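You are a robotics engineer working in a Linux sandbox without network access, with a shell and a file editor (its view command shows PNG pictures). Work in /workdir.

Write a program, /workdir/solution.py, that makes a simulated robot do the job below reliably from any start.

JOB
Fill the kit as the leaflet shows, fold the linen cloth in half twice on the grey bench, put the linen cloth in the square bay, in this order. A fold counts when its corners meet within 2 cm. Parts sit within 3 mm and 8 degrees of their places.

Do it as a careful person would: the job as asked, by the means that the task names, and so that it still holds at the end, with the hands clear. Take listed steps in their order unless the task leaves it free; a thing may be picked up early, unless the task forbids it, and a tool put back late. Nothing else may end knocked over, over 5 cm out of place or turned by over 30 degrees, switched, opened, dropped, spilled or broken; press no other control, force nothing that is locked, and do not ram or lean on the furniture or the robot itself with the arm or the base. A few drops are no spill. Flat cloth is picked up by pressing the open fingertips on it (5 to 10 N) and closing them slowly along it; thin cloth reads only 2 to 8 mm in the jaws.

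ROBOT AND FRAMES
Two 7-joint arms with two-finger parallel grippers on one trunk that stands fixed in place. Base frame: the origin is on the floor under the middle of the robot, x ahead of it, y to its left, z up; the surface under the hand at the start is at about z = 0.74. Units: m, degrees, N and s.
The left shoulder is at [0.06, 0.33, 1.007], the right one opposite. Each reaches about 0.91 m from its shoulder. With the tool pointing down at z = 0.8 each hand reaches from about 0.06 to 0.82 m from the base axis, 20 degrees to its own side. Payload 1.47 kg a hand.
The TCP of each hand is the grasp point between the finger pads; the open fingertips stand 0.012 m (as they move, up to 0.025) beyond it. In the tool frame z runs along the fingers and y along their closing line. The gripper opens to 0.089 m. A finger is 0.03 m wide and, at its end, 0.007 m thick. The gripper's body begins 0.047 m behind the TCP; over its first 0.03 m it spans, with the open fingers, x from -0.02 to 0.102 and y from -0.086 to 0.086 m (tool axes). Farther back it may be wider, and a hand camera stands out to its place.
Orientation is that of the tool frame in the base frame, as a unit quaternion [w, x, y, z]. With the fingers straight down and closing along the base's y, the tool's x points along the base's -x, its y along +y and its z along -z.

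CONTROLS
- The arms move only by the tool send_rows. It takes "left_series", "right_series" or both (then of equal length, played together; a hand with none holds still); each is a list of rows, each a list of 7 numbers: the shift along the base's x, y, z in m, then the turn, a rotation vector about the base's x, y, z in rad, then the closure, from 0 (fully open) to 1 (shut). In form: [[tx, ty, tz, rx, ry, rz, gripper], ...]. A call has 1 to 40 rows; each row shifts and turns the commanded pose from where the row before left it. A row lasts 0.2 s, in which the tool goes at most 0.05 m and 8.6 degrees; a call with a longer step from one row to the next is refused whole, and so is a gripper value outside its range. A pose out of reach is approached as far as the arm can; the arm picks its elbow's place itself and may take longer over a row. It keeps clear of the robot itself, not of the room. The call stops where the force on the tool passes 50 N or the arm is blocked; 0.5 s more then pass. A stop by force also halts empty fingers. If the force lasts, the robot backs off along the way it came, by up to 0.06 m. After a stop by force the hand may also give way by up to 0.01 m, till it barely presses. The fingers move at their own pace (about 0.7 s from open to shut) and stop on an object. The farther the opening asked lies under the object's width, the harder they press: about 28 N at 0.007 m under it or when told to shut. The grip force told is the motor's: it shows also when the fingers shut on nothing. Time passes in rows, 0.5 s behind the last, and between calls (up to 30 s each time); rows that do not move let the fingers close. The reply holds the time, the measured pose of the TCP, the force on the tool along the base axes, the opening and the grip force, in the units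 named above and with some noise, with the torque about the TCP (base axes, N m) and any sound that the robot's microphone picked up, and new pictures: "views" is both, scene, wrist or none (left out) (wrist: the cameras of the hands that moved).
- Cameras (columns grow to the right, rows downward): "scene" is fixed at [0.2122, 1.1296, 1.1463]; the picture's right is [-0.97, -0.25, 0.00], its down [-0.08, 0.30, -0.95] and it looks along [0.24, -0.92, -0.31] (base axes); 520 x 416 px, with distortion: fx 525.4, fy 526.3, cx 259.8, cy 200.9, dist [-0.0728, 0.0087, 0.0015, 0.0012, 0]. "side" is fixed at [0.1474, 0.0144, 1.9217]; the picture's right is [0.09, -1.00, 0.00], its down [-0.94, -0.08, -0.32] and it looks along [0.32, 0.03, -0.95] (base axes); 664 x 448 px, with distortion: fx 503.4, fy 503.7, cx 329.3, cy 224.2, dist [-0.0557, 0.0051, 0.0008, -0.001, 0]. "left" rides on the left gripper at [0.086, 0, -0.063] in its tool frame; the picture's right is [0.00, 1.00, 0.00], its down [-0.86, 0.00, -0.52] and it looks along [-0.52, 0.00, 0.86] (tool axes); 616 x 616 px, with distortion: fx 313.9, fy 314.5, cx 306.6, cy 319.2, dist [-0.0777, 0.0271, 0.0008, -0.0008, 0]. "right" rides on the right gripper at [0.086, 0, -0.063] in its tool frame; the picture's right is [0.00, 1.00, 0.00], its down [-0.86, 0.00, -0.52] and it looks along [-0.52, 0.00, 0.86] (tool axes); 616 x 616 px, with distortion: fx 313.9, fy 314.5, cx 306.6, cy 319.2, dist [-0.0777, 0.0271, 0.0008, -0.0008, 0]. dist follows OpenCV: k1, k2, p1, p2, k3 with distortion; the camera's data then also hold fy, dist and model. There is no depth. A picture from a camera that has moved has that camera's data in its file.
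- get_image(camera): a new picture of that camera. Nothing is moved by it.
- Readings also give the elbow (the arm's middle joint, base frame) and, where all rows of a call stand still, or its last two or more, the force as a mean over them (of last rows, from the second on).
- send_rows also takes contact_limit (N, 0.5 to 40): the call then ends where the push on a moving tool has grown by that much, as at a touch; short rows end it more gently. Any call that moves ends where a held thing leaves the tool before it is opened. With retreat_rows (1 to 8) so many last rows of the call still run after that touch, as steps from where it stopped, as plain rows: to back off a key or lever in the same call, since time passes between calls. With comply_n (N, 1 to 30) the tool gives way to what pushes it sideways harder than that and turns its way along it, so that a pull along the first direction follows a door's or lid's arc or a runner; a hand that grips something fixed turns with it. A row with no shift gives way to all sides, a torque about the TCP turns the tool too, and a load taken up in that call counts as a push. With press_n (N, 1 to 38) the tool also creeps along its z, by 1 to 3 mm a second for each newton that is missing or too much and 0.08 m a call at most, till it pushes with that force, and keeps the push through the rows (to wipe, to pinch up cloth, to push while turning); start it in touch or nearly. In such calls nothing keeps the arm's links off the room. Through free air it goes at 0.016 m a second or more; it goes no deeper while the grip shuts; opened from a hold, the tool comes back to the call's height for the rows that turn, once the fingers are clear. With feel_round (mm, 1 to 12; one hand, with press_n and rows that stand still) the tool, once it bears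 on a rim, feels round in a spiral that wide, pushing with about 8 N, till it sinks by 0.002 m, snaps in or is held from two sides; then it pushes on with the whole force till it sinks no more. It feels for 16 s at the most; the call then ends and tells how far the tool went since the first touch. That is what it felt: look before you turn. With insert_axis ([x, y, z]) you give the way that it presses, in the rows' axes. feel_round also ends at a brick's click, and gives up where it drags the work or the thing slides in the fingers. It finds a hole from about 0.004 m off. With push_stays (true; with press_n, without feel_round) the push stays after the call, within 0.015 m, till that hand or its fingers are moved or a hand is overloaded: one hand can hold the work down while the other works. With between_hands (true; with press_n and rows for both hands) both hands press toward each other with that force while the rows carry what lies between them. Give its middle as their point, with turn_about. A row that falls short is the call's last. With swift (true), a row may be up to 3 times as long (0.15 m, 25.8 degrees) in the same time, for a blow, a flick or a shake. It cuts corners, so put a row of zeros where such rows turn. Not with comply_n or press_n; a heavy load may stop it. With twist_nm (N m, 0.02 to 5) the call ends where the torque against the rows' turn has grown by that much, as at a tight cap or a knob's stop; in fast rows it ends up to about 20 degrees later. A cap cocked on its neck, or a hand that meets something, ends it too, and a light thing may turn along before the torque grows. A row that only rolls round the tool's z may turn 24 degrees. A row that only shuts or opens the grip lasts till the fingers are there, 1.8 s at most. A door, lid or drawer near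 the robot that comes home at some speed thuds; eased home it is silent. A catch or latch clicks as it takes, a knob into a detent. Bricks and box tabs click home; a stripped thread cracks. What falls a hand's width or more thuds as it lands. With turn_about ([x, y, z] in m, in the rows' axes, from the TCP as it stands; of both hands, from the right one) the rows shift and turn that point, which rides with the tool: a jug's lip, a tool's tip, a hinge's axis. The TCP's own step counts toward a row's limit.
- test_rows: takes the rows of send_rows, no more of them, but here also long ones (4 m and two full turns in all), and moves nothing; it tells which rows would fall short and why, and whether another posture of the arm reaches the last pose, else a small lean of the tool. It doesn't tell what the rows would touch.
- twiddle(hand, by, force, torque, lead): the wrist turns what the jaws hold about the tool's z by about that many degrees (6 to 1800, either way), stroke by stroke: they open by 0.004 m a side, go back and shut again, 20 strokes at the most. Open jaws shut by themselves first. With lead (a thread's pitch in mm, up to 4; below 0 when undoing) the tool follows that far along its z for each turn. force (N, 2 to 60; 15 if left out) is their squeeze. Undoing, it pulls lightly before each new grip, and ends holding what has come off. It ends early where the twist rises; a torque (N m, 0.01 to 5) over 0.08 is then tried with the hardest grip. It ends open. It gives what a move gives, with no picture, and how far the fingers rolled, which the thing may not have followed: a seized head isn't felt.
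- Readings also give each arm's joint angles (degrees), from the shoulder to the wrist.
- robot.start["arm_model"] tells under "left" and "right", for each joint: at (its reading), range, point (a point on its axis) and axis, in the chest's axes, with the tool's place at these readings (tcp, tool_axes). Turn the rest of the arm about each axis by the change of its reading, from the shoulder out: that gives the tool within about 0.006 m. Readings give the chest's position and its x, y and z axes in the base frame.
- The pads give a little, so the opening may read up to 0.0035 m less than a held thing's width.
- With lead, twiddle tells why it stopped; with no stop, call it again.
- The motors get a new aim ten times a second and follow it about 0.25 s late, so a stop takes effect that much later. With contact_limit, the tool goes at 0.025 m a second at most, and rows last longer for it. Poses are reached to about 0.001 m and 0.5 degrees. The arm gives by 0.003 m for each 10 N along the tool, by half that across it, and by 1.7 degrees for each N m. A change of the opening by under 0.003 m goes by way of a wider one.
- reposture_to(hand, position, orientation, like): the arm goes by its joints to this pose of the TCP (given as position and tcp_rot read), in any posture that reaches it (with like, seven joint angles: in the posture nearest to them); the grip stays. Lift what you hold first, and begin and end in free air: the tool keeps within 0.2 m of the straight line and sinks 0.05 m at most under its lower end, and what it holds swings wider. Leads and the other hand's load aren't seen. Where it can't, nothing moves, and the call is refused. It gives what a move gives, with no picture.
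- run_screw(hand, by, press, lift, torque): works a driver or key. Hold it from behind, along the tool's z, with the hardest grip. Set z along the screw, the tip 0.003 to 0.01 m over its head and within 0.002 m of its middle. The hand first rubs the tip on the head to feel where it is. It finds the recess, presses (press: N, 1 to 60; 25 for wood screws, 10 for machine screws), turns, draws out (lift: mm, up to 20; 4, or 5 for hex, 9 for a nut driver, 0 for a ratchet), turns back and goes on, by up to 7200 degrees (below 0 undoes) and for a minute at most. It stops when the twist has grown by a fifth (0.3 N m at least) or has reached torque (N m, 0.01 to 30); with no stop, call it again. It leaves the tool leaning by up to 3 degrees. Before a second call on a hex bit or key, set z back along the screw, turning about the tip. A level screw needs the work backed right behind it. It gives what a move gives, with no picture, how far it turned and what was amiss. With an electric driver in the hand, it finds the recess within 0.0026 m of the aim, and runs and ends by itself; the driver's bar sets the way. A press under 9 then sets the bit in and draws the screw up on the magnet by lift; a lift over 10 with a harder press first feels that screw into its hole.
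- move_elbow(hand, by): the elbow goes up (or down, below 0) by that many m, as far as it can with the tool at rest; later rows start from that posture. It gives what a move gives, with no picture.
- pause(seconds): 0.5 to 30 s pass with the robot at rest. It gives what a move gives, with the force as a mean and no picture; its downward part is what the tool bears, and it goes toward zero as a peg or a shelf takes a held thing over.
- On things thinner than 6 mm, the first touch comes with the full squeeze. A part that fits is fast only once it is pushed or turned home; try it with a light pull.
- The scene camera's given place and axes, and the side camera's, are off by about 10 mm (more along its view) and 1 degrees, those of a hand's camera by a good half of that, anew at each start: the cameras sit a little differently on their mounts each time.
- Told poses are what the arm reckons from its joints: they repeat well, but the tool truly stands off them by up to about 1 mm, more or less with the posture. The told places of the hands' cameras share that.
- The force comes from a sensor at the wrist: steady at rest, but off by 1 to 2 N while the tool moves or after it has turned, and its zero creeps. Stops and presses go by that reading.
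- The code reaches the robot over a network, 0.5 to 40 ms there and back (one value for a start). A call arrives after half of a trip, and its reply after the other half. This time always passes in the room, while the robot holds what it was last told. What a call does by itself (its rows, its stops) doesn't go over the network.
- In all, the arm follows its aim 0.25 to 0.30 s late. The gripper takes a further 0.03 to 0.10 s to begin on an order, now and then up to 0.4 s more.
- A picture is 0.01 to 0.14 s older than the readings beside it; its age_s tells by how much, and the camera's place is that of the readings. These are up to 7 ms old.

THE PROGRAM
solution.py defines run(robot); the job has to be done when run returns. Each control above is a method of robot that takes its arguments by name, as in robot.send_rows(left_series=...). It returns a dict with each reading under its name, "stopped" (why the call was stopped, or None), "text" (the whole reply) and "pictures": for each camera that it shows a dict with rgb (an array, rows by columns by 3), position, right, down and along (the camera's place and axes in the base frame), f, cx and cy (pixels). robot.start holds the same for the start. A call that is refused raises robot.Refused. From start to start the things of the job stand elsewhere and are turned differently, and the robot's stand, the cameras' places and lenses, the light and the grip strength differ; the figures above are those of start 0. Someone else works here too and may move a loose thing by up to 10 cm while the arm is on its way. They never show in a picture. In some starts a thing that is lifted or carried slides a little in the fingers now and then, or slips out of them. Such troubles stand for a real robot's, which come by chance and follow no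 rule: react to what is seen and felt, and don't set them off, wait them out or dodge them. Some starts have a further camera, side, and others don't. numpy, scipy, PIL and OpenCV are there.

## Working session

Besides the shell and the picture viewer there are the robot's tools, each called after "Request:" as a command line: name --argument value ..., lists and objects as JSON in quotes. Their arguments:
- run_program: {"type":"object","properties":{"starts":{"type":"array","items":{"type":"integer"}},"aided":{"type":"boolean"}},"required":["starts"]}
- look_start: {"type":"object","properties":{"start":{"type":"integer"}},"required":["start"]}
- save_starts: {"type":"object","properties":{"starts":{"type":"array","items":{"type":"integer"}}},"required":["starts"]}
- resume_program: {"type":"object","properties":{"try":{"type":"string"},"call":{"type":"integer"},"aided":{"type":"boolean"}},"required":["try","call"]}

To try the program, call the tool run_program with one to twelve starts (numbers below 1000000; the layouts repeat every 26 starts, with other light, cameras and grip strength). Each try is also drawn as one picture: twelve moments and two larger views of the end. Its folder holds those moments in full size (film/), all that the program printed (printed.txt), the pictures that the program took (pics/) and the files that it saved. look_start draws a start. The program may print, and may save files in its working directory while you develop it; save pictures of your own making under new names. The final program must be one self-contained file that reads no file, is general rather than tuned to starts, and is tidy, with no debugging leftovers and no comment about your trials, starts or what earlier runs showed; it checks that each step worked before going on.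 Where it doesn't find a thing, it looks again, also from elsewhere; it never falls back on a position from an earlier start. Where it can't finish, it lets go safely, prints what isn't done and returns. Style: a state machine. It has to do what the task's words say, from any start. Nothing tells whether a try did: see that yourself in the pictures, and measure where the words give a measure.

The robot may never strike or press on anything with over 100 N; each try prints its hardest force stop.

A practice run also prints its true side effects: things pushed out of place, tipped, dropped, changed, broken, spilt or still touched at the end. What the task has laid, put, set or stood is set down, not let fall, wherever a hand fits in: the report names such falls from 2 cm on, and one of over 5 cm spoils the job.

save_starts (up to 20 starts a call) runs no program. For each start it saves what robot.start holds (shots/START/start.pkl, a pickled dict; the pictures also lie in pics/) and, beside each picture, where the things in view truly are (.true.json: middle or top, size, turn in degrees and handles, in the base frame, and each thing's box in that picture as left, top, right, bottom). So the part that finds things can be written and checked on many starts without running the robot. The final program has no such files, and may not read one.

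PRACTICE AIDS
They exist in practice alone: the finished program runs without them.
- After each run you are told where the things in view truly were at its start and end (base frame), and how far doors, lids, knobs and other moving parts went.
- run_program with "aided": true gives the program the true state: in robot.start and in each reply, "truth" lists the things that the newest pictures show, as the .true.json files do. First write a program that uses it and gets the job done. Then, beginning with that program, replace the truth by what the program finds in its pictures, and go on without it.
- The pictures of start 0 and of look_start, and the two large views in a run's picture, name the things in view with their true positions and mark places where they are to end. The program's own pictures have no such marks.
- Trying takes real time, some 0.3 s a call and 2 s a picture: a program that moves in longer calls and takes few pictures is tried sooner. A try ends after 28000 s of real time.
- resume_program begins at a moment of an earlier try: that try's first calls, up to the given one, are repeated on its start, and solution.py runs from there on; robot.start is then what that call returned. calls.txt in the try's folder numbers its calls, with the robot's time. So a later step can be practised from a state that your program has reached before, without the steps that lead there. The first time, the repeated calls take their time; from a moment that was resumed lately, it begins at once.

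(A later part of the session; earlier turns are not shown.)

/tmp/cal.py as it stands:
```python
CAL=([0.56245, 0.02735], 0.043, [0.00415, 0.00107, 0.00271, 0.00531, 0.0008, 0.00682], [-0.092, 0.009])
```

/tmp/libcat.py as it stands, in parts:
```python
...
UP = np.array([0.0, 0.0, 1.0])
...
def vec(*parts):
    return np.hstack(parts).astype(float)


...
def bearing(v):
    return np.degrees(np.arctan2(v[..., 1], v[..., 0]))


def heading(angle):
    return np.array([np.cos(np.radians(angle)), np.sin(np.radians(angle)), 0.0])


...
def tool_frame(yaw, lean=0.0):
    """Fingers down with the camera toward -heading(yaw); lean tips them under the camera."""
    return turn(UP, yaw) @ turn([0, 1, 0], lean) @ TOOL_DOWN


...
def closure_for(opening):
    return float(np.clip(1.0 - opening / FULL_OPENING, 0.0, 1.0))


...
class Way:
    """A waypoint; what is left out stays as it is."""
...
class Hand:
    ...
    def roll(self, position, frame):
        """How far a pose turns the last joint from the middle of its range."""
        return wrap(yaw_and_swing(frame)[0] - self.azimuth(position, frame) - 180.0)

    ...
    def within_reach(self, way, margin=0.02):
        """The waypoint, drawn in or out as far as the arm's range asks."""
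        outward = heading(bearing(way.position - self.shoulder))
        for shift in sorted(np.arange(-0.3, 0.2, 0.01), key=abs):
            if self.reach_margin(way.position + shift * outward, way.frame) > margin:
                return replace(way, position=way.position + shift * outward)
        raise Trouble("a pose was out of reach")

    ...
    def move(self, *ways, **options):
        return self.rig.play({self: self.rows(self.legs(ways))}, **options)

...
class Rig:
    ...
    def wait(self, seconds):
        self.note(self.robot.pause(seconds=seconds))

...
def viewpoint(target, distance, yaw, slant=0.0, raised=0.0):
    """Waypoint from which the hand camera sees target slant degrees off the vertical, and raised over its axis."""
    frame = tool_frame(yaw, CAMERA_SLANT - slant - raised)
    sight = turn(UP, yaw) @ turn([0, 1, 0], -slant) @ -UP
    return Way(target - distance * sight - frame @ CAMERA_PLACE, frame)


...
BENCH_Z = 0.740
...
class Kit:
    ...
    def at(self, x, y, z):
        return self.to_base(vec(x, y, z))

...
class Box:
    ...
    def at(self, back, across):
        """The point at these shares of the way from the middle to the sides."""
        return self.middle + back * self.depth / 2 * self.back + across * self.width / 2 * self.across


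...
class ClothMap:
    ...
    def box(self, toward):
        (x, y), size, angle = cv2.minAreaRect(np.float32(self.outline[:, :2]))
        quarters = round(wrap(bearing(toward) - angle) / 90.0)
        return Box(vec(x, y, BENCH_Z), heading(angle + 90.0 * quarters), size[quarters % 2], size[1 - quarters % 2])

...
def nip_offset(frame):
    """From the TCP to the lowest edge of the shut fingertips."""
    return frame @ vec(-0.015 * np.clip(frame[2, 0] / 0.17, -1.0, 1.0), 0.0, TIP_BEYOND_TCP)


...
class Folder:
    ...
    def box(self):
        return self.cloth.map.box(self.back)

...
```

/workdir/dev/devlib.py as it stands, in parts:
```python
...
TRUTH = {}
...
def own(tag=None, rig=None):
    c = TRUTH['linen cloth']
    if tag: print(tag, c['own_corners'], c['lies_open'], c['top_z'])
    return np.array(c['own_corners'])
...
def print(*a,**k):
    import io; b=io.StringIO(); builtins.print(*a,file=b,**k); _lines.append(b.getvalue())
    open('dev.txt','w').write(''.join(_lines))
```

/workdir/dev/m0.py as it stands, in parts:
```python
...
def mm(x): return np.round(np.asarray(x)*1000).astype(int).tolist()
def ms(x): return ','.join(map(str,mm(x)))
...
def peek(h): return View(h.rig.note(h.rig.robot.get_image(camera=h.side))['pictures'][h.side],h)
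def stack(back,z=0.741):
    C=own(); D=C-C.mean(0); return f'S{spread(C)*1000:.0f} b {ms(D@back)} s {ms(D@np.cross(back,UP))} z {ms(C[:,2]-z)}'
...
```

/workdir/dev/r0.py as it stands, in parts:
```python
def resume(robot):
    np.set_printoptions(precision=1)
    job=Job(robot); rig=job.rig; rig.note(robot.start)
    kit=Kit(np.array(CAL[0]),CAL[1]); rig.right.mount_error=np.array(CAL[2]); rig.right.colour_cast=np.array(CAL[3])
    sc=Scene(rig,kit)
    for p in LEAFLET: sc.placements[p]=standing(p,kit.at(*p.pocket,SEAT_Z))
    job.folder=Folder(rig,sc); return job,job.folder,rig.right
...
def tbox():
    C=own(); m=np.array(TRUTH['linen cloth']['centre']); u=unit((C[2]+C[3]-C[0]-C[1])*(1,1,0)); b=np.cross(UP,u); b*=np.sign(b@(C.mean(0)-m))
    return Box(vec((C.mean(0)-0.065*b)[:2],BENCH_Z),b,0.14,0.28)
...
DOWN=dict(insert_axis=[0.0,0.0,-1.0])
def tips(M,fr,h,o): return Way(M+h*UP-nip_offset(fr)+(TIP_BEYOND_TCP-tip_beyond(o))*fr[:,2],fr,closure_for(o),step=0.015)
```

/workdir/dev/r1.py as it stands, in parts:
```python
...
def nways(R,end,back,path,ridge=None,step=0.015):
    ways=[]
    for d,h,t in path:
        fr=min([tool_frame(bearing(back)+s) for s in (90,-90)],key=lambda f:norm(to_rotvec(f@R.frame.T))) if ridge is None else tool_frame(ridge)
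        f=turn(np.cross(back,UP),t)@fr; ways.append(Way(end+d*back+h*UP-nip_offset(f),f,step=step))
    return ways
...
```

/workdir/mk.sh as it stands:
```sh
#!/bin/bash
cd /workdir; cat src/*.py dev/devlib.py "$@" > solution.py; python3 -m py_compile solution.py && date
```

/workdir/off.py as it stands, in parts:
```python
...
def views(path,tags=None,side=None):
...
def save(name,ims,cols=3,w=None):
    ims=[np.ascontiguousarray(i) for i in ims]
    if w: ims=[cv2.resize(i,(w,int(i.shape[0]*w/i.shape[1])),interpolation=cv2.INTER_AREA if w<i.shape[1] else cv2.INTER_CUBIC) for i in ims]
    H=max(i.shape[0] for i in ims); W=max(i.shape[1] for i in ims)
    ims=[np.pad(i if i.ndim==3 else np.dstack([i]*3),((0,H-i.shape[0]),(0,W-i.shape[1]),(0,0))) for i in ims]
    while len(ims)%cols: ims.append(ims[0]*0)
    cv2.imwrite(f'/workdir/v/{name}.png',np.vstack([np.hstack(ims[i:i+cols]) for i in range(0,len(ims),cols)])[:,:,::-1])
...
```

```bash
cd /workdir && cat > dev/r4.py <<'E'
def legs(tag,box,h):
    peek(h); C=own()-box.middle; print(f'  {tag} {h.opening*1000:.1f} L',ms(C@box.across),'d',ms(C@box.back),'top',mm(TRUTH['linen cloth']['top_z']-0.74))
def gather2(R,box,strokes=(0.04,0.03),force=9.0,shift=0.0,along=0.0,op=0.088,up=0.006,rows=1,log=True,lean=0):
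    fr=min([tool_frame(bearing(box.back)+s) for s in (0,180)],key=lambda f:abs(R.roll(box.middle,f))); M=box.middle+shift*box.back+along*box.across
    R.move(Way(vec(R.position[:2],max(R.position[2],0.85))),Way(M+0.1*UP,fr,closure_for(op)),tips(M,fr,0.006,op))
    for i,o in enumerate(strokes):
        if i: R.move(Way(R.position+0.012*UP,rows=2),Way(R.position+0.012*UP,closure=closure_for(op),rows=4),tips(M,fr,0.006,op))
        R.move(Way(rows=8),Way(closure=closure_for(o),rows=int((op-o)/0.003)),Way(rows=2),press_n=force,**DOWN)
    if log: legs('gath',box,R)
    if up: R.move(Way(R.position+(up+0.003)*UP,rows=2),Way(closure=1.0,rows=rows),Way(rows=3))
    else: R.move(Way(closure=1.0),Way(rows=3),press_n=force,**DOWN)
    legs('shut',box,R)
    R.move(Way(R.position+0.08*UP,step=0.015),Way(R.position+0.15*UP,step=0.02)); R.rig.wait(0.8); peek(R)
    C=own()-(R.position+nip_offset(R.frame)); print(f'  hang {R.opening*1000:.1f} z',ms(-C[:,2]),'d',ms(C@box.back),'side',ms(C@box.across))
def laydown2(F,R,L=0.09,tilt=35,low=0.012,endy=-0.36,run=0.21):
    back=heading(F.kit.yaw-90); end=F.kit.at(0,endy,BENCH_Z)
    w=nways(R,end,back,[(run+0.02,L+0.07,tilt),(run,L+0.02,tilt),(run*.75,L*.8,tilt),(run*.5,L*.57,tilt),(run*.25,L*.33,tilt),(0,low,tilt)])
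    R.move(w[0],Way(rows=4),*w[1:]); peek(R); print('  down',stack(back))
    p=w[-1].position-0.07*w[-1].frame[:,2]
    R.move(Way(closure=closure_for(0.035),rows=6),Way(rows=2),Way(p,step=0.008),Way(p+0.05*UP))
    R.move(R.within_reach(viewpoint(end+0.04*back,0.2,-180,10,12))); R.move(Way(closure=0.0),Way(rows=2)); peek(R); print('  free',stack(back),'top',mm(TRUTH['linen cloth']['top_z']-0.74))
@guarded
def run(robot):
    job,F,R=resume(robot); peek(R); box=tbox(); print(ARG); gather2(R,box,**ARG); laydown2(F,R,**LAY)
E
sed -i '/^@guarded/,$d' dev/r1.py; cat > rs <<'E'
#!/bin/bash
# rs run script [python line] : build for a resume
cd /workdir; grep CAL runs/$1/dev.txt | sed 's/CAL /CAL=/' > /tmp/cal.py; echo "$3" >> /tmp/cal.py; ./mk.sh dev/m0.py dev/r0.py dev/r1.py /tmp/cal.py $2 >/dev/null
E
cat > exn <<'E'
#!/bin/bash
# exn n [slice] [cols] [width]: dev.txt and views of the newest n runs
cd /workdir; R=$(ls -dt runs/*/ | head -$1 | tac); for r in $R; do echo $r; grep -v "^  ! [0-9.]* \['hardest" $r/dev.txt | cut -c1-200; done; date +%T
cat > /tmp/sh.py <<F
from off import *
V=[v for r in """$R""".split() for v in views('/workdir/'+r+'log.pkl')[${2:-:}]]
save('a',[v.rgb for v in V],${3:-4},${4:-340})
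F
./py /tmp/sh.py
E
chmod +x exn; ./rs 075_start9 dev/r4.py "ARG=dict(shift=0.03);LAY={}"
```

```text
(no output)
```

Request:
resume_program --try "075_start9" --call 155 --aided true

```text
start 9: the program ran to its end; ended at 369 s after 18 calls; force stops 0; side effects: none; picture: runs/082_start9/film.png
truly, at the start (base frame, m): green gel jar middle [0.651, 0.492, 0.754], turned 44.0 degrees; blue gel jar middle [0.413, 0.466, 0.754], turned -13.0 degrees; pink gel jar middle [0.481, 0.483, 0.754], turned -7.0 degrees; purple gel jar middle [0.57, 0.443, 0.754], turned -101.0 degrees; beige gel jar middle [0.49, 0.396, 0.766], turned 14.0 degrees; ring mould middle [0.457, 0.261, 0.763], turned -83.0 degrees; mixing beaker middle [0.661, 0.248, 0.772], turned 88.0 degrees; gloss bottle middle [0.402, 0.246, 0.779], turned 158.0 degrees; yellow tint bottle middle [0.717, 0.451, 0.775], turned 44.0 degrees; red tint bottle middle [0.743, 0.387, 0.787], turned -98.0 degrees; small resin bottle middle [0.529, 0.298, 0.799], turned -138.0 degrees; linen cloth middle [0.578, -0.391, 0.759], its own corners [[0.606, -0.505, 0.741], [0.592, -0.412, 0.741], [0.563, -0.293, 0.741], [0.476, -0.424, 0.741]], 26% lying open; grey bench top [0.785, 0.155, 0.74], turned -90.0 degrees; square bay top [0.562, -0.056, 0.757], turned -90.0 degrees; class kit middle [0.562, 0.027, 0.762], turned -90.0 degrees; kit board middle [0.68, 0.125, 0.75], turned -90.0 degrees
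truly, at the end (base frame, m): green gel jar middle [0.651, 0.492, 0.754], turned 44.0 degrees; blue gel jar middle [0.413, 0.466, 0.754], turned -13.0 degrees; pink gel jar middle [0.481, 0.483, 0.754], turned -7.0 degrees; purple gel jar middle [0.57, 0.443, 0.754], turned -101.0 degrees; beige gel jar middle [0.49, 0.396, 0.766], turned 14.0 degrees; ring mould middle [0.457, 0.261, 0.763], turned -83.0 degrees; mixing beaker middle [0.661, 0.248, 0.772], turned 88.0 degrees; gloss bottle middle [0.402, 0.246, 0.779], turned 158.0 degrees; yellow tint bottle middle [0.717, 0.451, 0.775], turned 44.0 degrees; red tint bottle middle [0.743, 0.387, 0.787], turned -98.0 degrees; small resin bottle middle [0.529, 0.298, 0.799], turned -138.0 degrees; linen cloth middle [0.583, -0.368, 0.748], its own corners [[0.514, -0.418, 0.745], [0.515, -0.414, 0.745], [0.491, -0.355, 0.747], [0.527, -0.449, 0.746]], 26% lying open; square bay top [0.562, -0.056, 0.757], turned -90.0 degrees; class kit middle [0.562, 0.027, 0.762], turned -90.0 degrees
```

```bash
cd /workdir && ./rs 075_start9 dev/r4.py "ARG=dict(shift=0.03,strokes=(0.022,));LAY=dict(L=0.11)"
```

```text
(no output)
```

Request:
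resume_program --try "075_start9" --call 155 --aided true

```text
start 9: the program ran to its end; ended at 359 s after 16 calls; force stops 0; side effects: none; picture: runs/083_start9/film.png
truly, at the start (base frame, m): green gel jar middle [0.651, 0.492, 0.754], turned 44.0 degrees; blue gel jar middle [0.413, 0.466, 0.754], turned -13.0 degrees; pink gel jar middle [0.481, 0.483, 0.754], turned -7.0 degrees; purple gel jar middle [0.57, 0.443, 0.754], turned -101.0 degrees; beige gel jar middle [0.49, 0.396, 0.766], turned 14.0 degrees; ring mould middle [0.457, 0.261, 0.763], turned -83.0 degrees; mixing beaker middle [0.661, 0.248, 0.772], turned 88.0 degrees; gloss bottle middle [0.402, 0.246, 0.779], turned 158.0 degrees; yellow tint bottle middle [0.717, 0.451, 0.775], turned 44.0 degrees; red tint bottle middle [0.743, 0.387, 0.787], turned -98.0 degrees; small resin bottle middle [0.529, 0.298, 0.799], turned -138.0 degrees; linen cloth middle [0.578, -0.391, 0.759], its own corners [[0.606, -0.505, 0.741], [0.592, -0.412, 0.741], [0.563, -0.293, 0.741], [0.476, -0.424, 0.741]], 26% lying open; grey bench top [0.785, 0.155, 0.74], turned -90.0 degrees; square bay top [0.562, -0.056, 0.757], turned -90.0 degrees; class kit middle [0.562, 0.027, 0.762], turned -90.0 degrees; kit board middle [0.68, 0.125, 0.75], turned -90.0 degrees
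truly, at the end (base frame, m): green gel jar middle [0.651, 0.492, 0.754], turned 44.0 degrees; blue gel jar middle [0.413, 0.466, 0.754], turned -13.0 degrees; pink gel jar middle [0.481, 0.483, 0.754], turned -7.0 degrees; purple gel jar middle [0.57, 0.443, 0.754], turned -101.0 degrees; beige gel jar middle [0.49, 0.396, 0.766], turned 14.0 degrees; ring mould middle [0.457, 0.261, 0.763], turned -83.0 degrees; mixing beaker middle [0.661, 0.248, 0.772], turned 88.0 degrees; gloss bottle middle [0.402, 0.246, 0.779], turned 158.0 degrees; yellow tint bottle middle [0.717, 0.451, 0.775], turned 44.0 degrees; red tint bottle middle [0.743, 0.387, 0.787], turned -98.0 degrees; small resin bottle middle [0.529, 0.298, 0.799], turned -138.0 degrees; linen cloth middle [0.576, -0.374, 0.747], its own corners [[0.5, -0.426, 0.744], [0.508, -0.422, 0.746], [0.51, -0.422, 0.741], [0.522, -0.442, 0.741]], 24% lying open; square bay top [0.562, -0.056, 0.757], turned -90.0 degrees; class kit middle [0.562, 0.027, 0.762], turned -90.0 degrees
```

```bash
cd /workdir && ./exn 2 2: 4 340
```

```text
runs/082_start9/
{'shift': 0.03}
  gath 30.0 L -82,-81,76,80 d 69,66,76,76 top 40
  shut 8.0 L -87,-84,59,86 d 72,69,90,80 top 41
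  hang 3.6 z 88,81,44,119 d 48,47,67,42 side -14,-19,12,-6
  down S95 b 8,4,-50,39 s -2,-3,20,-14 z 5,5,5,5
  free S101 b 9,5,-54,40 s -2,-3,21,-15 z 4,4,6,5 top 40
runs/083_start9/
{'shift': 0.03, 'strokes': (0.022,)}
  gath 22.0 L -103,-102,96,100 d 69,66,74,74 top 27
  shut 3.2 L -95,-88,91,104 d 74,73,76,75 top 32
  hang 3.2 z 106,99,100,117 d 47,39,47,38 side -9,-10,12,0
  down S26 b -2,-7,-6,15 s 10,0,1,-11 z 3,6,0,1
  free S27 b -2,-6,-6,14 s 10,2,0,-12 z 3,5,0,0 top 35
09:35:30
```

View /workdir/v/a.png

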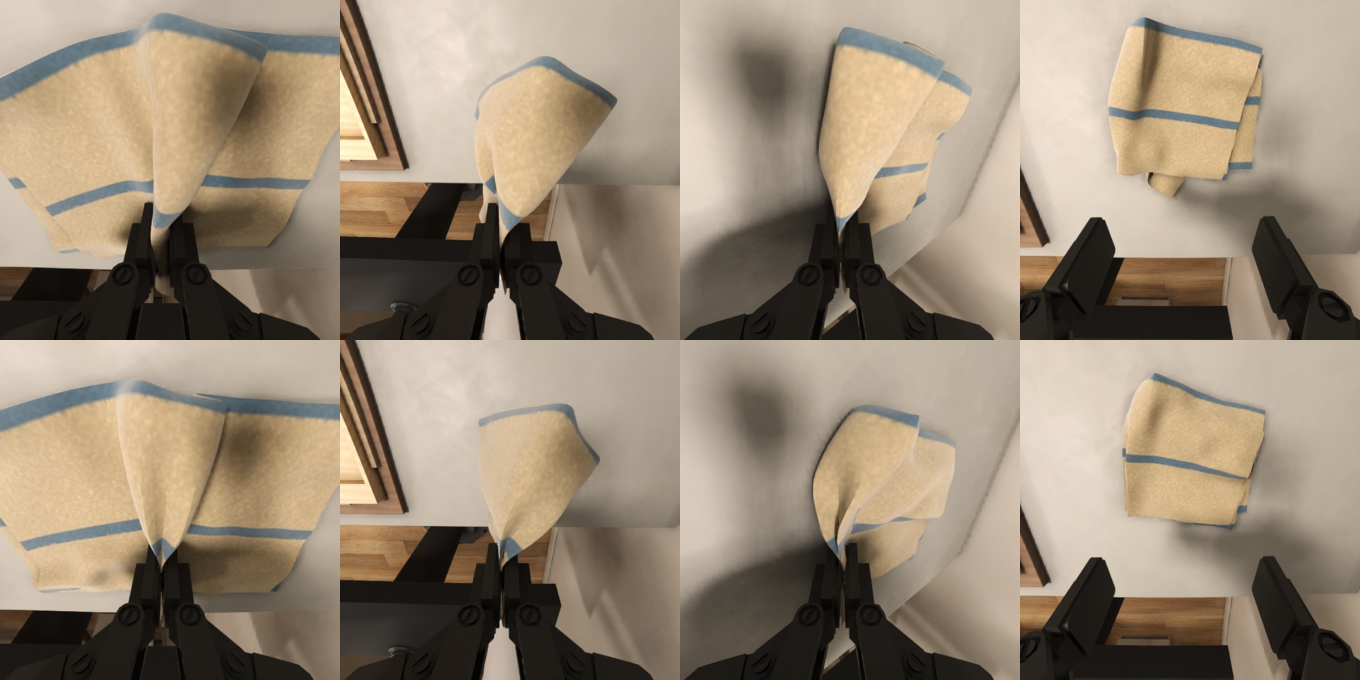

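```bash
cd /workdir && cat > /tmp/v.py <<'E'
from off import *
a=views('082_start9'); b=views('083_start9'); c=views('080_start9'); d=views('081_start9')
save('a',[a[3].rgb[60:460,150:550],b[4].rgb[60:460,150:550],c[5].rgb[130:530,130:530],d[4].rgb[130:530,130:530]],2,640)
E
./py /tmp/v.py
```

```text
(no output)
```

View /workdir/v/a.png

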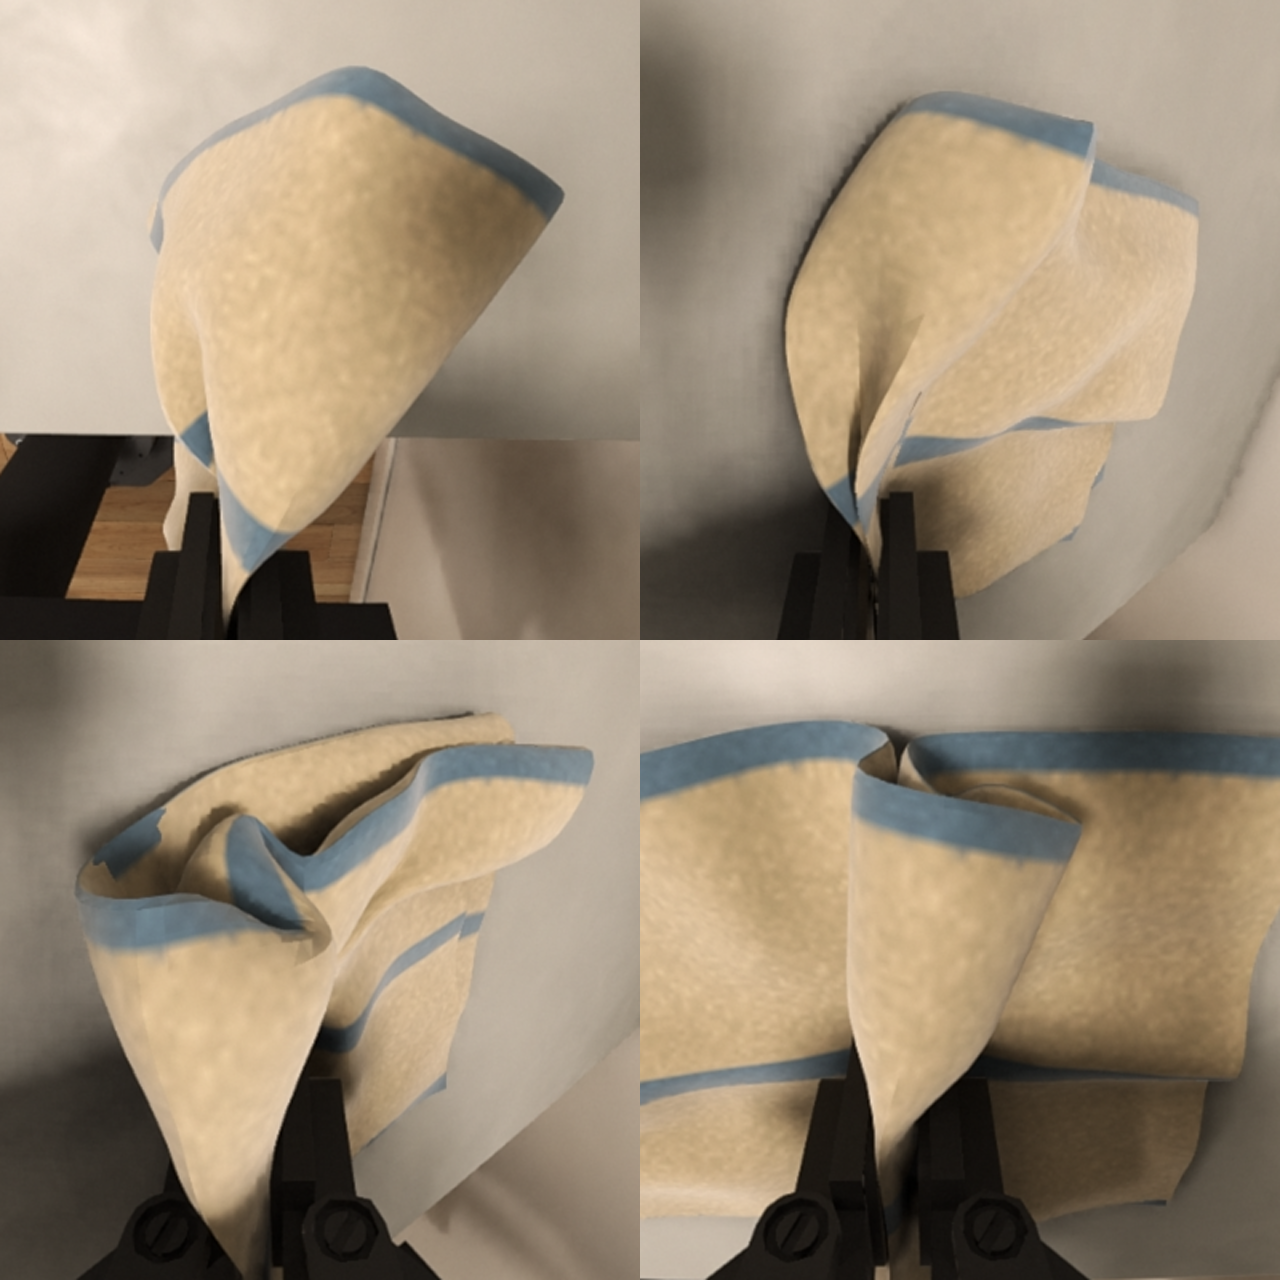

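```bash
cd /workdir && wc -l src/*.py dev/*.py && cat src/a_base.py src/b_motion.py
```

```text
    88 src/a_base.py
   279 src/b_motion.py
   107 src/c_camera.py
   231 src/d_kit.py
   241 src/e_parts.py
   158 src/f_plan.py
   174 src/g_filler.py
   205 src/h_cloth.py
   488 src/i_folder.py
   225 src/z_job.py
    21 dev/a1.py
     2 dev/arm.py
    57 dev/cl0.py
    17 dev/cl1.py
    38 dev/devlib.py
    26 dev/e1.py
    14 dev/e10.py
    27 dev/e2.py
    16 dev/e3.py
    30 dev/e4.py
    15 dev/e5.py
    15 dev/e6.py
    28 dev/e7.py
    22 dev/e8.py
    18 dev/e9.py
    16 dev/f1.py
    19 dev/f2.py
    45 dev/g0.py
    10 dev/g1.py
     7 dev/g2.py
    12 dev/g3.py
    17 dev/g4.py
    12 dev/g5.py
     8 dev/g6.py
    15 dev/g7.py
    14 dev/g8.py
    10 dev/g9.py
    23 dev/h0.py
   135 dev/i0.py
    14 dev/i1.py
     4 dev/i2.py
    16 dev/j0.py
    11 dev/j1.py
    40 dev/j2.py
    43 dev/k1.py
    39 dev/k2.py
    93 dev/k3.py
    26 dev/kin.py
    49 dev/lib0.py
    73 dev/m0.py
     8 dev/m1.py
    23 dev/n1.py
    24 dev/r0.py
    41 dev/r1.py
     7 dev/r2.py
    10 dev/r3.py
    24 dev/r4.py
    35 dev/s1.py
    20 dev/s2.py
    24 dev/t_col.py
    35 dev/t_parts.py
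    26 dev/t_plan.py
  3570 total
"""Fill the class kit, fold the linen cloth twice and lay it in the square bay.

The job runs as a state machine (class Job, at the end).  Everything is found
with the two hand cameras, which are first calibrated on the kit's pockets.
Lengths are in metres and angles in degrees unless a name says otherwise.
"""
import itertools
from collections import Counter
from contextlib import suppress
from dataclasses import dataclass, replace
from enum import Enum, auto
from functools import cached_property, lru_cache

import cv2
import numpy as np
from scipy import ndimage
from scipy.optimize import least_squares
from scipy.spatial.transform import Rotation


class Trouble(Exception):
    """A step did not work; the state machine decides what follows."""


# --------------------------------------------------------------------------
# Geometry
# --------------------------------------------------------------------------

UP = np.array([0.0, 0.0, 1.0])
TOOL_DOWN = np.diag([-1.0, 1.0, -1.0])


def vec(*parts):
    return np.hstack(parts).astype(float)


def norm(v):
    return np.linalg.norm(v, axis=-1)


def unit(v):
    v = np.asarray(v, float)
    return v / np.maximum(norm(v), 1e-12)[..., None]


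def wrap(angle):
    return (angle + 180.0) % 360.0 - 180.0


def bearing(v):
    return np.degrees(np.arctan2(v[..., 1], v[..., 0]))


def heading(angle):
    return np.array([np.cos(np.radians(angle)), np.sin(np.radians(angle)), 0.0])


def angle_between(a, b):
    return np.degrees(np.arccos(np.clip(unit(a) @ unit(b), -1.0, 1.0)))


def turn(axis, angle):
    return from_rotvec(unit(axis) * np.radians(angle))


def from_rotvec(v):
    return cv2.Rodrigues(np.asarray(v, float))[0]


def to_rotvec(matrix):
    return Rotation.from_matrix(matrix).as_rotvec()


def swing(a, b):
    """Rotation vector of the least turn that takes direction a to direction b."""
    return unit(np.cross(a, b)) * np.radians(angle_between(a, b))


def tool_frame(yaw, lean=0.0):
    """Fingers down with the camera toward -heading(yaw); lean tips them under the camera."""
    return turn(UP, yaw) @ turn([0, 1, 0], lean) @ TOOL_DOWN


def yaw_and_swing(frame):
    tip = swing(-UP, frame[:, 2])
    return bearing(-(from_rotvec(-tip) @ frame)[:, 0]), tip


# --------------------------------------------------------------------------
# Arms
# --------------------------------------------------------------------------

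FULL_OPENING = 0.0887
TIP_BEYOND_TCP = 0.025
WRIST_BEHIND_TCP = 0.247
WRIST_OFFSET = 0.076
WRIST_RANGE = (0.165, 0.640)
UPPER_ARM, FOREARM = 0.298, 0.351
ROW_SHIFT = 0.04
ROW_TURN = 8.0
ROWS_PER_CALL = 40


def closure_for(opening):
    return float(np.clip(1.0 - opening / FULL_OPENING, 0.0, 1.0))


def tip_beyond(opening):
    """The fingers swing: the wider they stand, the less they reach beyond the TCP."""
    return TIP_BEYOND_TCP - 9.3 * (opening / 2 - 0.007) ** 2


def gripper_boxes(opening):
    """The gripper as boxes in the tool frame, each as its low and its high corner."""
    half, tip = opening / 2, tip_beyond(opening)
    finger = [((-0.0155, half, tip - 0.010), (0.0155, half + 0.0075, tip)),
              ((-0.0160, half, tip - 0.050), (0.0160, half + 0.0135, tip - 0.010)),
              ((-0.0160, half, tip - 0.058), (0.0160, half + 0.0300, tip - 0.044)),
              ((-0.0160, half, tip - 0.100), (0.0160, half + 0.0500, tip - 0.056))]
    mirrored = [((low[0], -high[1], low[2]), (high[0], -low[1], high[2])) for low, high in finger]
    body = [((-0.024, -0.052, -0.080), (0.024, 0.052, -0.046)),
            ((-0.057, -0.052, -0.250), (0.060, 0.052, -0.078)),
            ((0.060, -0.026, -0.120), (0.106, 0.026, -0.060))]
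    return np.array(finger + mirrored + body)


def gripper_points(position, frame, opening):
    boxes = gripper_boxes(opening)
    shares = np.array(list(itertools.product((0, 0.25, 0.5, 0.75, 1), (0, 0.5, 1), (0, 0.5, 1))))
    return position + (boxes[:, :1] + shares * (boxes[:, 1:] - boxes[:, :1])).reshape(-1, 3) @ frame.T


class Chain:
    """An arm's joints, from the model that the robot tells at the start."""

    def __init__(self, model, chest):
        self.rest = vec(model["at"])
        self.points = np.array(model["point"]) + vec(chest)
        self.axes = unit(model["axis"])
        self.limits = np.array(model["range"]).T
        self.tcp, self.frame = vec(model["tcp"]) + vec(chest), np.array(model["tool_axes"]).T

    def pose(self, angles):
        """Place and frame of the tool, and point and axis of each joint."""
        frame, shift, points, axes = np.eye(3), np.zeros(3), [], []
        for point, axis, angle in zip(self.points, self.axes, angles - self.rest):
            points.append(frame @ point + shift)
            axes.append(frame @ axis)
            frame = frame @ turn(axis, angle)
            shift = points[-1] - frame @ point
        return frame @ self.tcp + shift, frame @ self.frame, np.array(points), np.array(axes)

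    def solve(self, position, frame, angles, free=np.ones(7)):
        """Joint angles for a pose, found from the given ones; None if there are none."""
        for _ in range(60):
            at, turned, points, axes = self.pose(angles)
            error = vec(position - at, 0.3 * to_rotvec(frame @ turned.T))
            if norm(error) < 1e-3:
                return angles
            jacobian = np.vstack([np.cross(axes, at - points).T, 0.3 * axes.T]) * free
            step = jacobian.T @ np.linalg.solve(jacobian @ jacobian.T + 1e-4 * np.eye(6), error)
            angles = np.clip(angles + np.degrees(step) * min(1.0, 0.3 / (abs(step).max() + 1e-9)), *self.limits)
        return None

    def elbow(self, angles):
        return self.pose(angles)[2][2]


@dataclass
class Way:
    """A waypoint; what is left out stays as it is."""
    position: np.ndarray = None
    frame: np.ndarray = None
    closure: float = None
    step: float = ROW_SHIFT
    rows: int = 1


class Hand:
    """One arm with its gripper and camera; keeps track of the commanded pose."""

    def __init__(self, rig, side):
        self.rig, self.side = rig, side
        model = rig.state["arm_model"][side]
        self.chain = Chain(model, rig.state["chest position"])
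        self.shoulder = self.chain.points[0]
        self.mirror = np.sign(self.chain.axes[0, 2])
        self.closure = closure_for(self.opening)
        self.mount_error, self.colour_cast = np.zeros(6), np.zeros(2)
        self.resync()

    def reading(self, name):
        return np.array(self.rig.state[f"{self.side}_{name}"], float)

    @property
    def opening(self):
        return float(self.reading("opening"))

    @property
    def force(self):
        return self.reading("contact_force")

    def measured(self):
        w, x, y, z = self.reading("tcp_rot")
        return self.reading("position"), Rotation.from_quat([x, y, z, w]).as_matrix()

    def resync(self):
        self.position, self.frame = self.measured()

    def azimuth(self, position, frame):
        return bearing(position - WRIST_BEHIND_TCP * frame[:, 2] - self.shoulder)

    def roll(self, position, frame):
        """How far a pose turns the last joint from the middle of its range."""
        return wrap(yaw_and_swing(frame)[0] - self.azimuth(position, frame) - 180.0)

    def reach_margin(self, position, frame):
        """Distance by which a pose lies inside the arm's range."""
        along = frame[:, 2]
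        arm = position - WRIST_BEHIND_TCP * along - self.shoulder
        ahead = arm @ along
        span = np.hypot(ahead, norm(arm - ahead * along) - WRIST_OFFSET)
        return min(span - WRIST_RANGE[0], WRIST_RANGE[1] - span)

    def skeleton(self, position, frame):
        """Points along the middle of the links from the elbow to the gripper, with the elbow high."""
        along = frame[:, 2]
        knuckle = position - WRIST_BEHIND_TCP * along
        wrist = knuckle + WRIST_OFFSET * unit(np.cross(along, np.cross(along, knuckle - self.shoulder)))
        span, outward = norm(wrist - self.shoulder), unit(wrist - self.shoulder)
        ahead = min((UPPER_ARM ** 2 - FOREARM ** 2 + span ** 2) / (2 * span), UPPER_ARM)
        elbow = self.shoulder + ahead * outward + np.sqrt(UPPER_ARM ** 2 - ahead ** 2) * unit(UP - outward[2] * outward)
        return np.vstack([np.linspace(elbow, wrist, 9), np.linspace(knuckle, position - 0.11 * along, 4)])

    def can_take(self, position, frame, margin=0.0):
        return self.reach_margin(position, frame) > margin and abs(self.roll(position, frame)) < 160.0

    def within_reach(self, way, margin=0.02):
        """The waypoint, drawn in or out as far as the arm's range asks."""
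        outward = heading(bearing(way.position - self.shoulder))
        for shift in sorted(np.arange(-0.3, 0.2, 0.01), key=abs):
            if self.reach_margin(way.position + shift * outward, way.frame) > margin:
                return replace(way, position=way.position + shift * outward)
        raise Trouble("a pose was out of reach")

    def legs(self, ways):
        """Start and end of each leg, with yaws unwound so that the last joint stays in range."""
        yaw, tip = yaw_and_swing(self.frame)
        middle = self.azimuth(self.position, self.frame) - 180.0
        guess = middle - self.mirror * self.reading("joint angles")[6]
        here = vec(self.position, guess + wrap(yaw - guess), tip, self.closure)
        frame, legs = self.frame, []
        for way in ways:
            there = here.copy()
            if way.position is not None:
                there[:3] = way.position
            if way.frame is not None:
                frame = way.frame
                yaw, there[4:7] = yaw_and_swing(frame)
                middle += wrap(self.azimuth(there[:3], frame) - 180.0 - middle)
                there[3] = middle + wrap(yaw - middle)
            if way.closure is not None:
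                there[7] = way.closure
            turned = abs(there[3] - here[3]) + np.degrees(norm(there[4:7] - here[4:7]))
            count = max(way.rows, norm(there[:3] - here[:3]) / way.step, turned / ROW_TURN)
            legs.append((here, there, int(np.ceil(count - 1e-6))))
            here = there
        return legs

    def rows(self, legs):
        """Rows for send_rows, each with the commanded pose it leads to."""
        position, frame, rows = self.position, self.frame, []
        for here, there, count in legs:
            for share in np.arange(1, count + 1) / count:
                at = here + (there - here) * share
                new_frame = from_rotvec(at[4:7]) @ tool_frame(at[3])
                row = vec(at[:3] - position, to_rotvec(new_frame @ frame.T), np.clip(at[7], 0.0, 1.0))
                position, frame = at[:3], new_frame
                rows.append((row.tolist(), position, frame))
        return rows

    def move(self, *ways, **options):
        return self.rig.play({self: self.rows(self.legs(ways))}, **options)

    def easy_posture(self, position, frame):
        """Joint angles for a pose, with the elbow high and not outside the shoulder."""
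        def awkwardness(angles):
            elbow = self.chain.elbow(angles) - self.shoulder
            return 4.0 * max(0.0, -self.mirror * elbow[1]) + abs(angles[2]) / 1000.0

        azimuth, roll = self.azimuth(position, frame), self.roll(position, frame)
        postures = []
        for twist in (0.0, -20.0, 20.0, -40.0, 40.0):
            guess = vec(self.mirror * azimuth - twist, 0, twist, 90, 0, 80, -self.mirror * roll)
            postures.append(self.chain.solve(position, frame, guess, free=vec(1, 1, 0, 1, 1, 1, 1)))
        return min((angles for angles in postures if angles is not None), key=awkwardness, default=None)

    def travel(self, way):
        """A long move through free air that ends in an easy posture."""
        angles = self.easy_posture(way.position, way.frame)
        if angles is None:
            raise Trouble("a pose was out of reach")
        x, y, z, w = Rotation.from_matrix(way.frame).as_quat()
        try:
            reply = self.rig.note(self.rig.robot.reposture_to(
                hand=self.side, position=way.position.tolist(), orientation=[w, x, y, z], like=angles.tolist()))
        except self.rig.robot.Refused as refusal:
            raise Trouble(f"move refused: {refusal}") from None
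        self.resync()
        if reply["stopped"]:
            raise Trouble(reply["stopped"])

    def feasible(self, *ways):
        rows = [row for row, _, _ in self.rows(self.legs(ways))][:ROWS_PER_CALL]
        reply = self.rig.robot.test_rows(**{f"{self.side}_series": rows})
        return "would fall short" not in reply["text"]

    def look(self):
        self.rig.wait(0.5)
        reply = self.rig.note(self.rig.robot.get_image(camera=self.side))
        return View(reply["pictures"][self.side], self)


class Rig:
    """The robot with its latest readings."""

    def __init__(self, robot):
        self.robot = robot
        self.state = dict(robot.start)
        self.left, self.right = Hand(self, "left"), Hand(self, "right")

    def note(self, reply):
        self.state.update(reply)
        return reply

    def wait(self, seconds):
        self.note(self.robot.pause(seconds=seconds))

    def together(self, ways, **options):
        """Move the hands so that each passes its waypoints at the same moments as the other."""
        legs = {hand: hand.legs(own) for hand, own in ways.items()}
        counts = np.max([[leg[2] for leg in own] for own in legs.values()], 0)
        return self.play({hand: hand.rows([(*leg[:2], count) for leg, count in zip(own, counts)])
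                          for hand, own in legs.items()}, **options)

    def play(self, plans, **options):
        """Send the rows.  True where a touch that was asked for ended the move."""
        for first in range(0, len(next(iter(plans.values()))), ROWS_PER_CALL):
            part = {hand: rows[first:first + ROWS_PER_CALL] for hand, rows in plans.items()}
            series = {f"{hand.side}_series": [row[0] for row in rows] for hand, rows in part.items()}
            try:
                reply = self.note(self.robot.send_rows(views="none", **series, **options))
            except self.robot.Refused as refusal:
                raise Trouble(f"move refused: {refusal}") from None
            short = "out of reach" in reply["text"]
            for hand, rows in part.items():
                row, hand.position, hand.frame = rows[-1]
                hand.closure = row[6]
                if reply["stopped"] or short or "press_n" in options:
                    hand.resync()
            if reply["stopped"] and ("as much as was asked" in reply["stopped"] or "feel_round" in options):
                return True
            if reply["stopped"] or short:
                raise Trouble(reply["stopped"] or "a pose was out of reach")
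        return False
```

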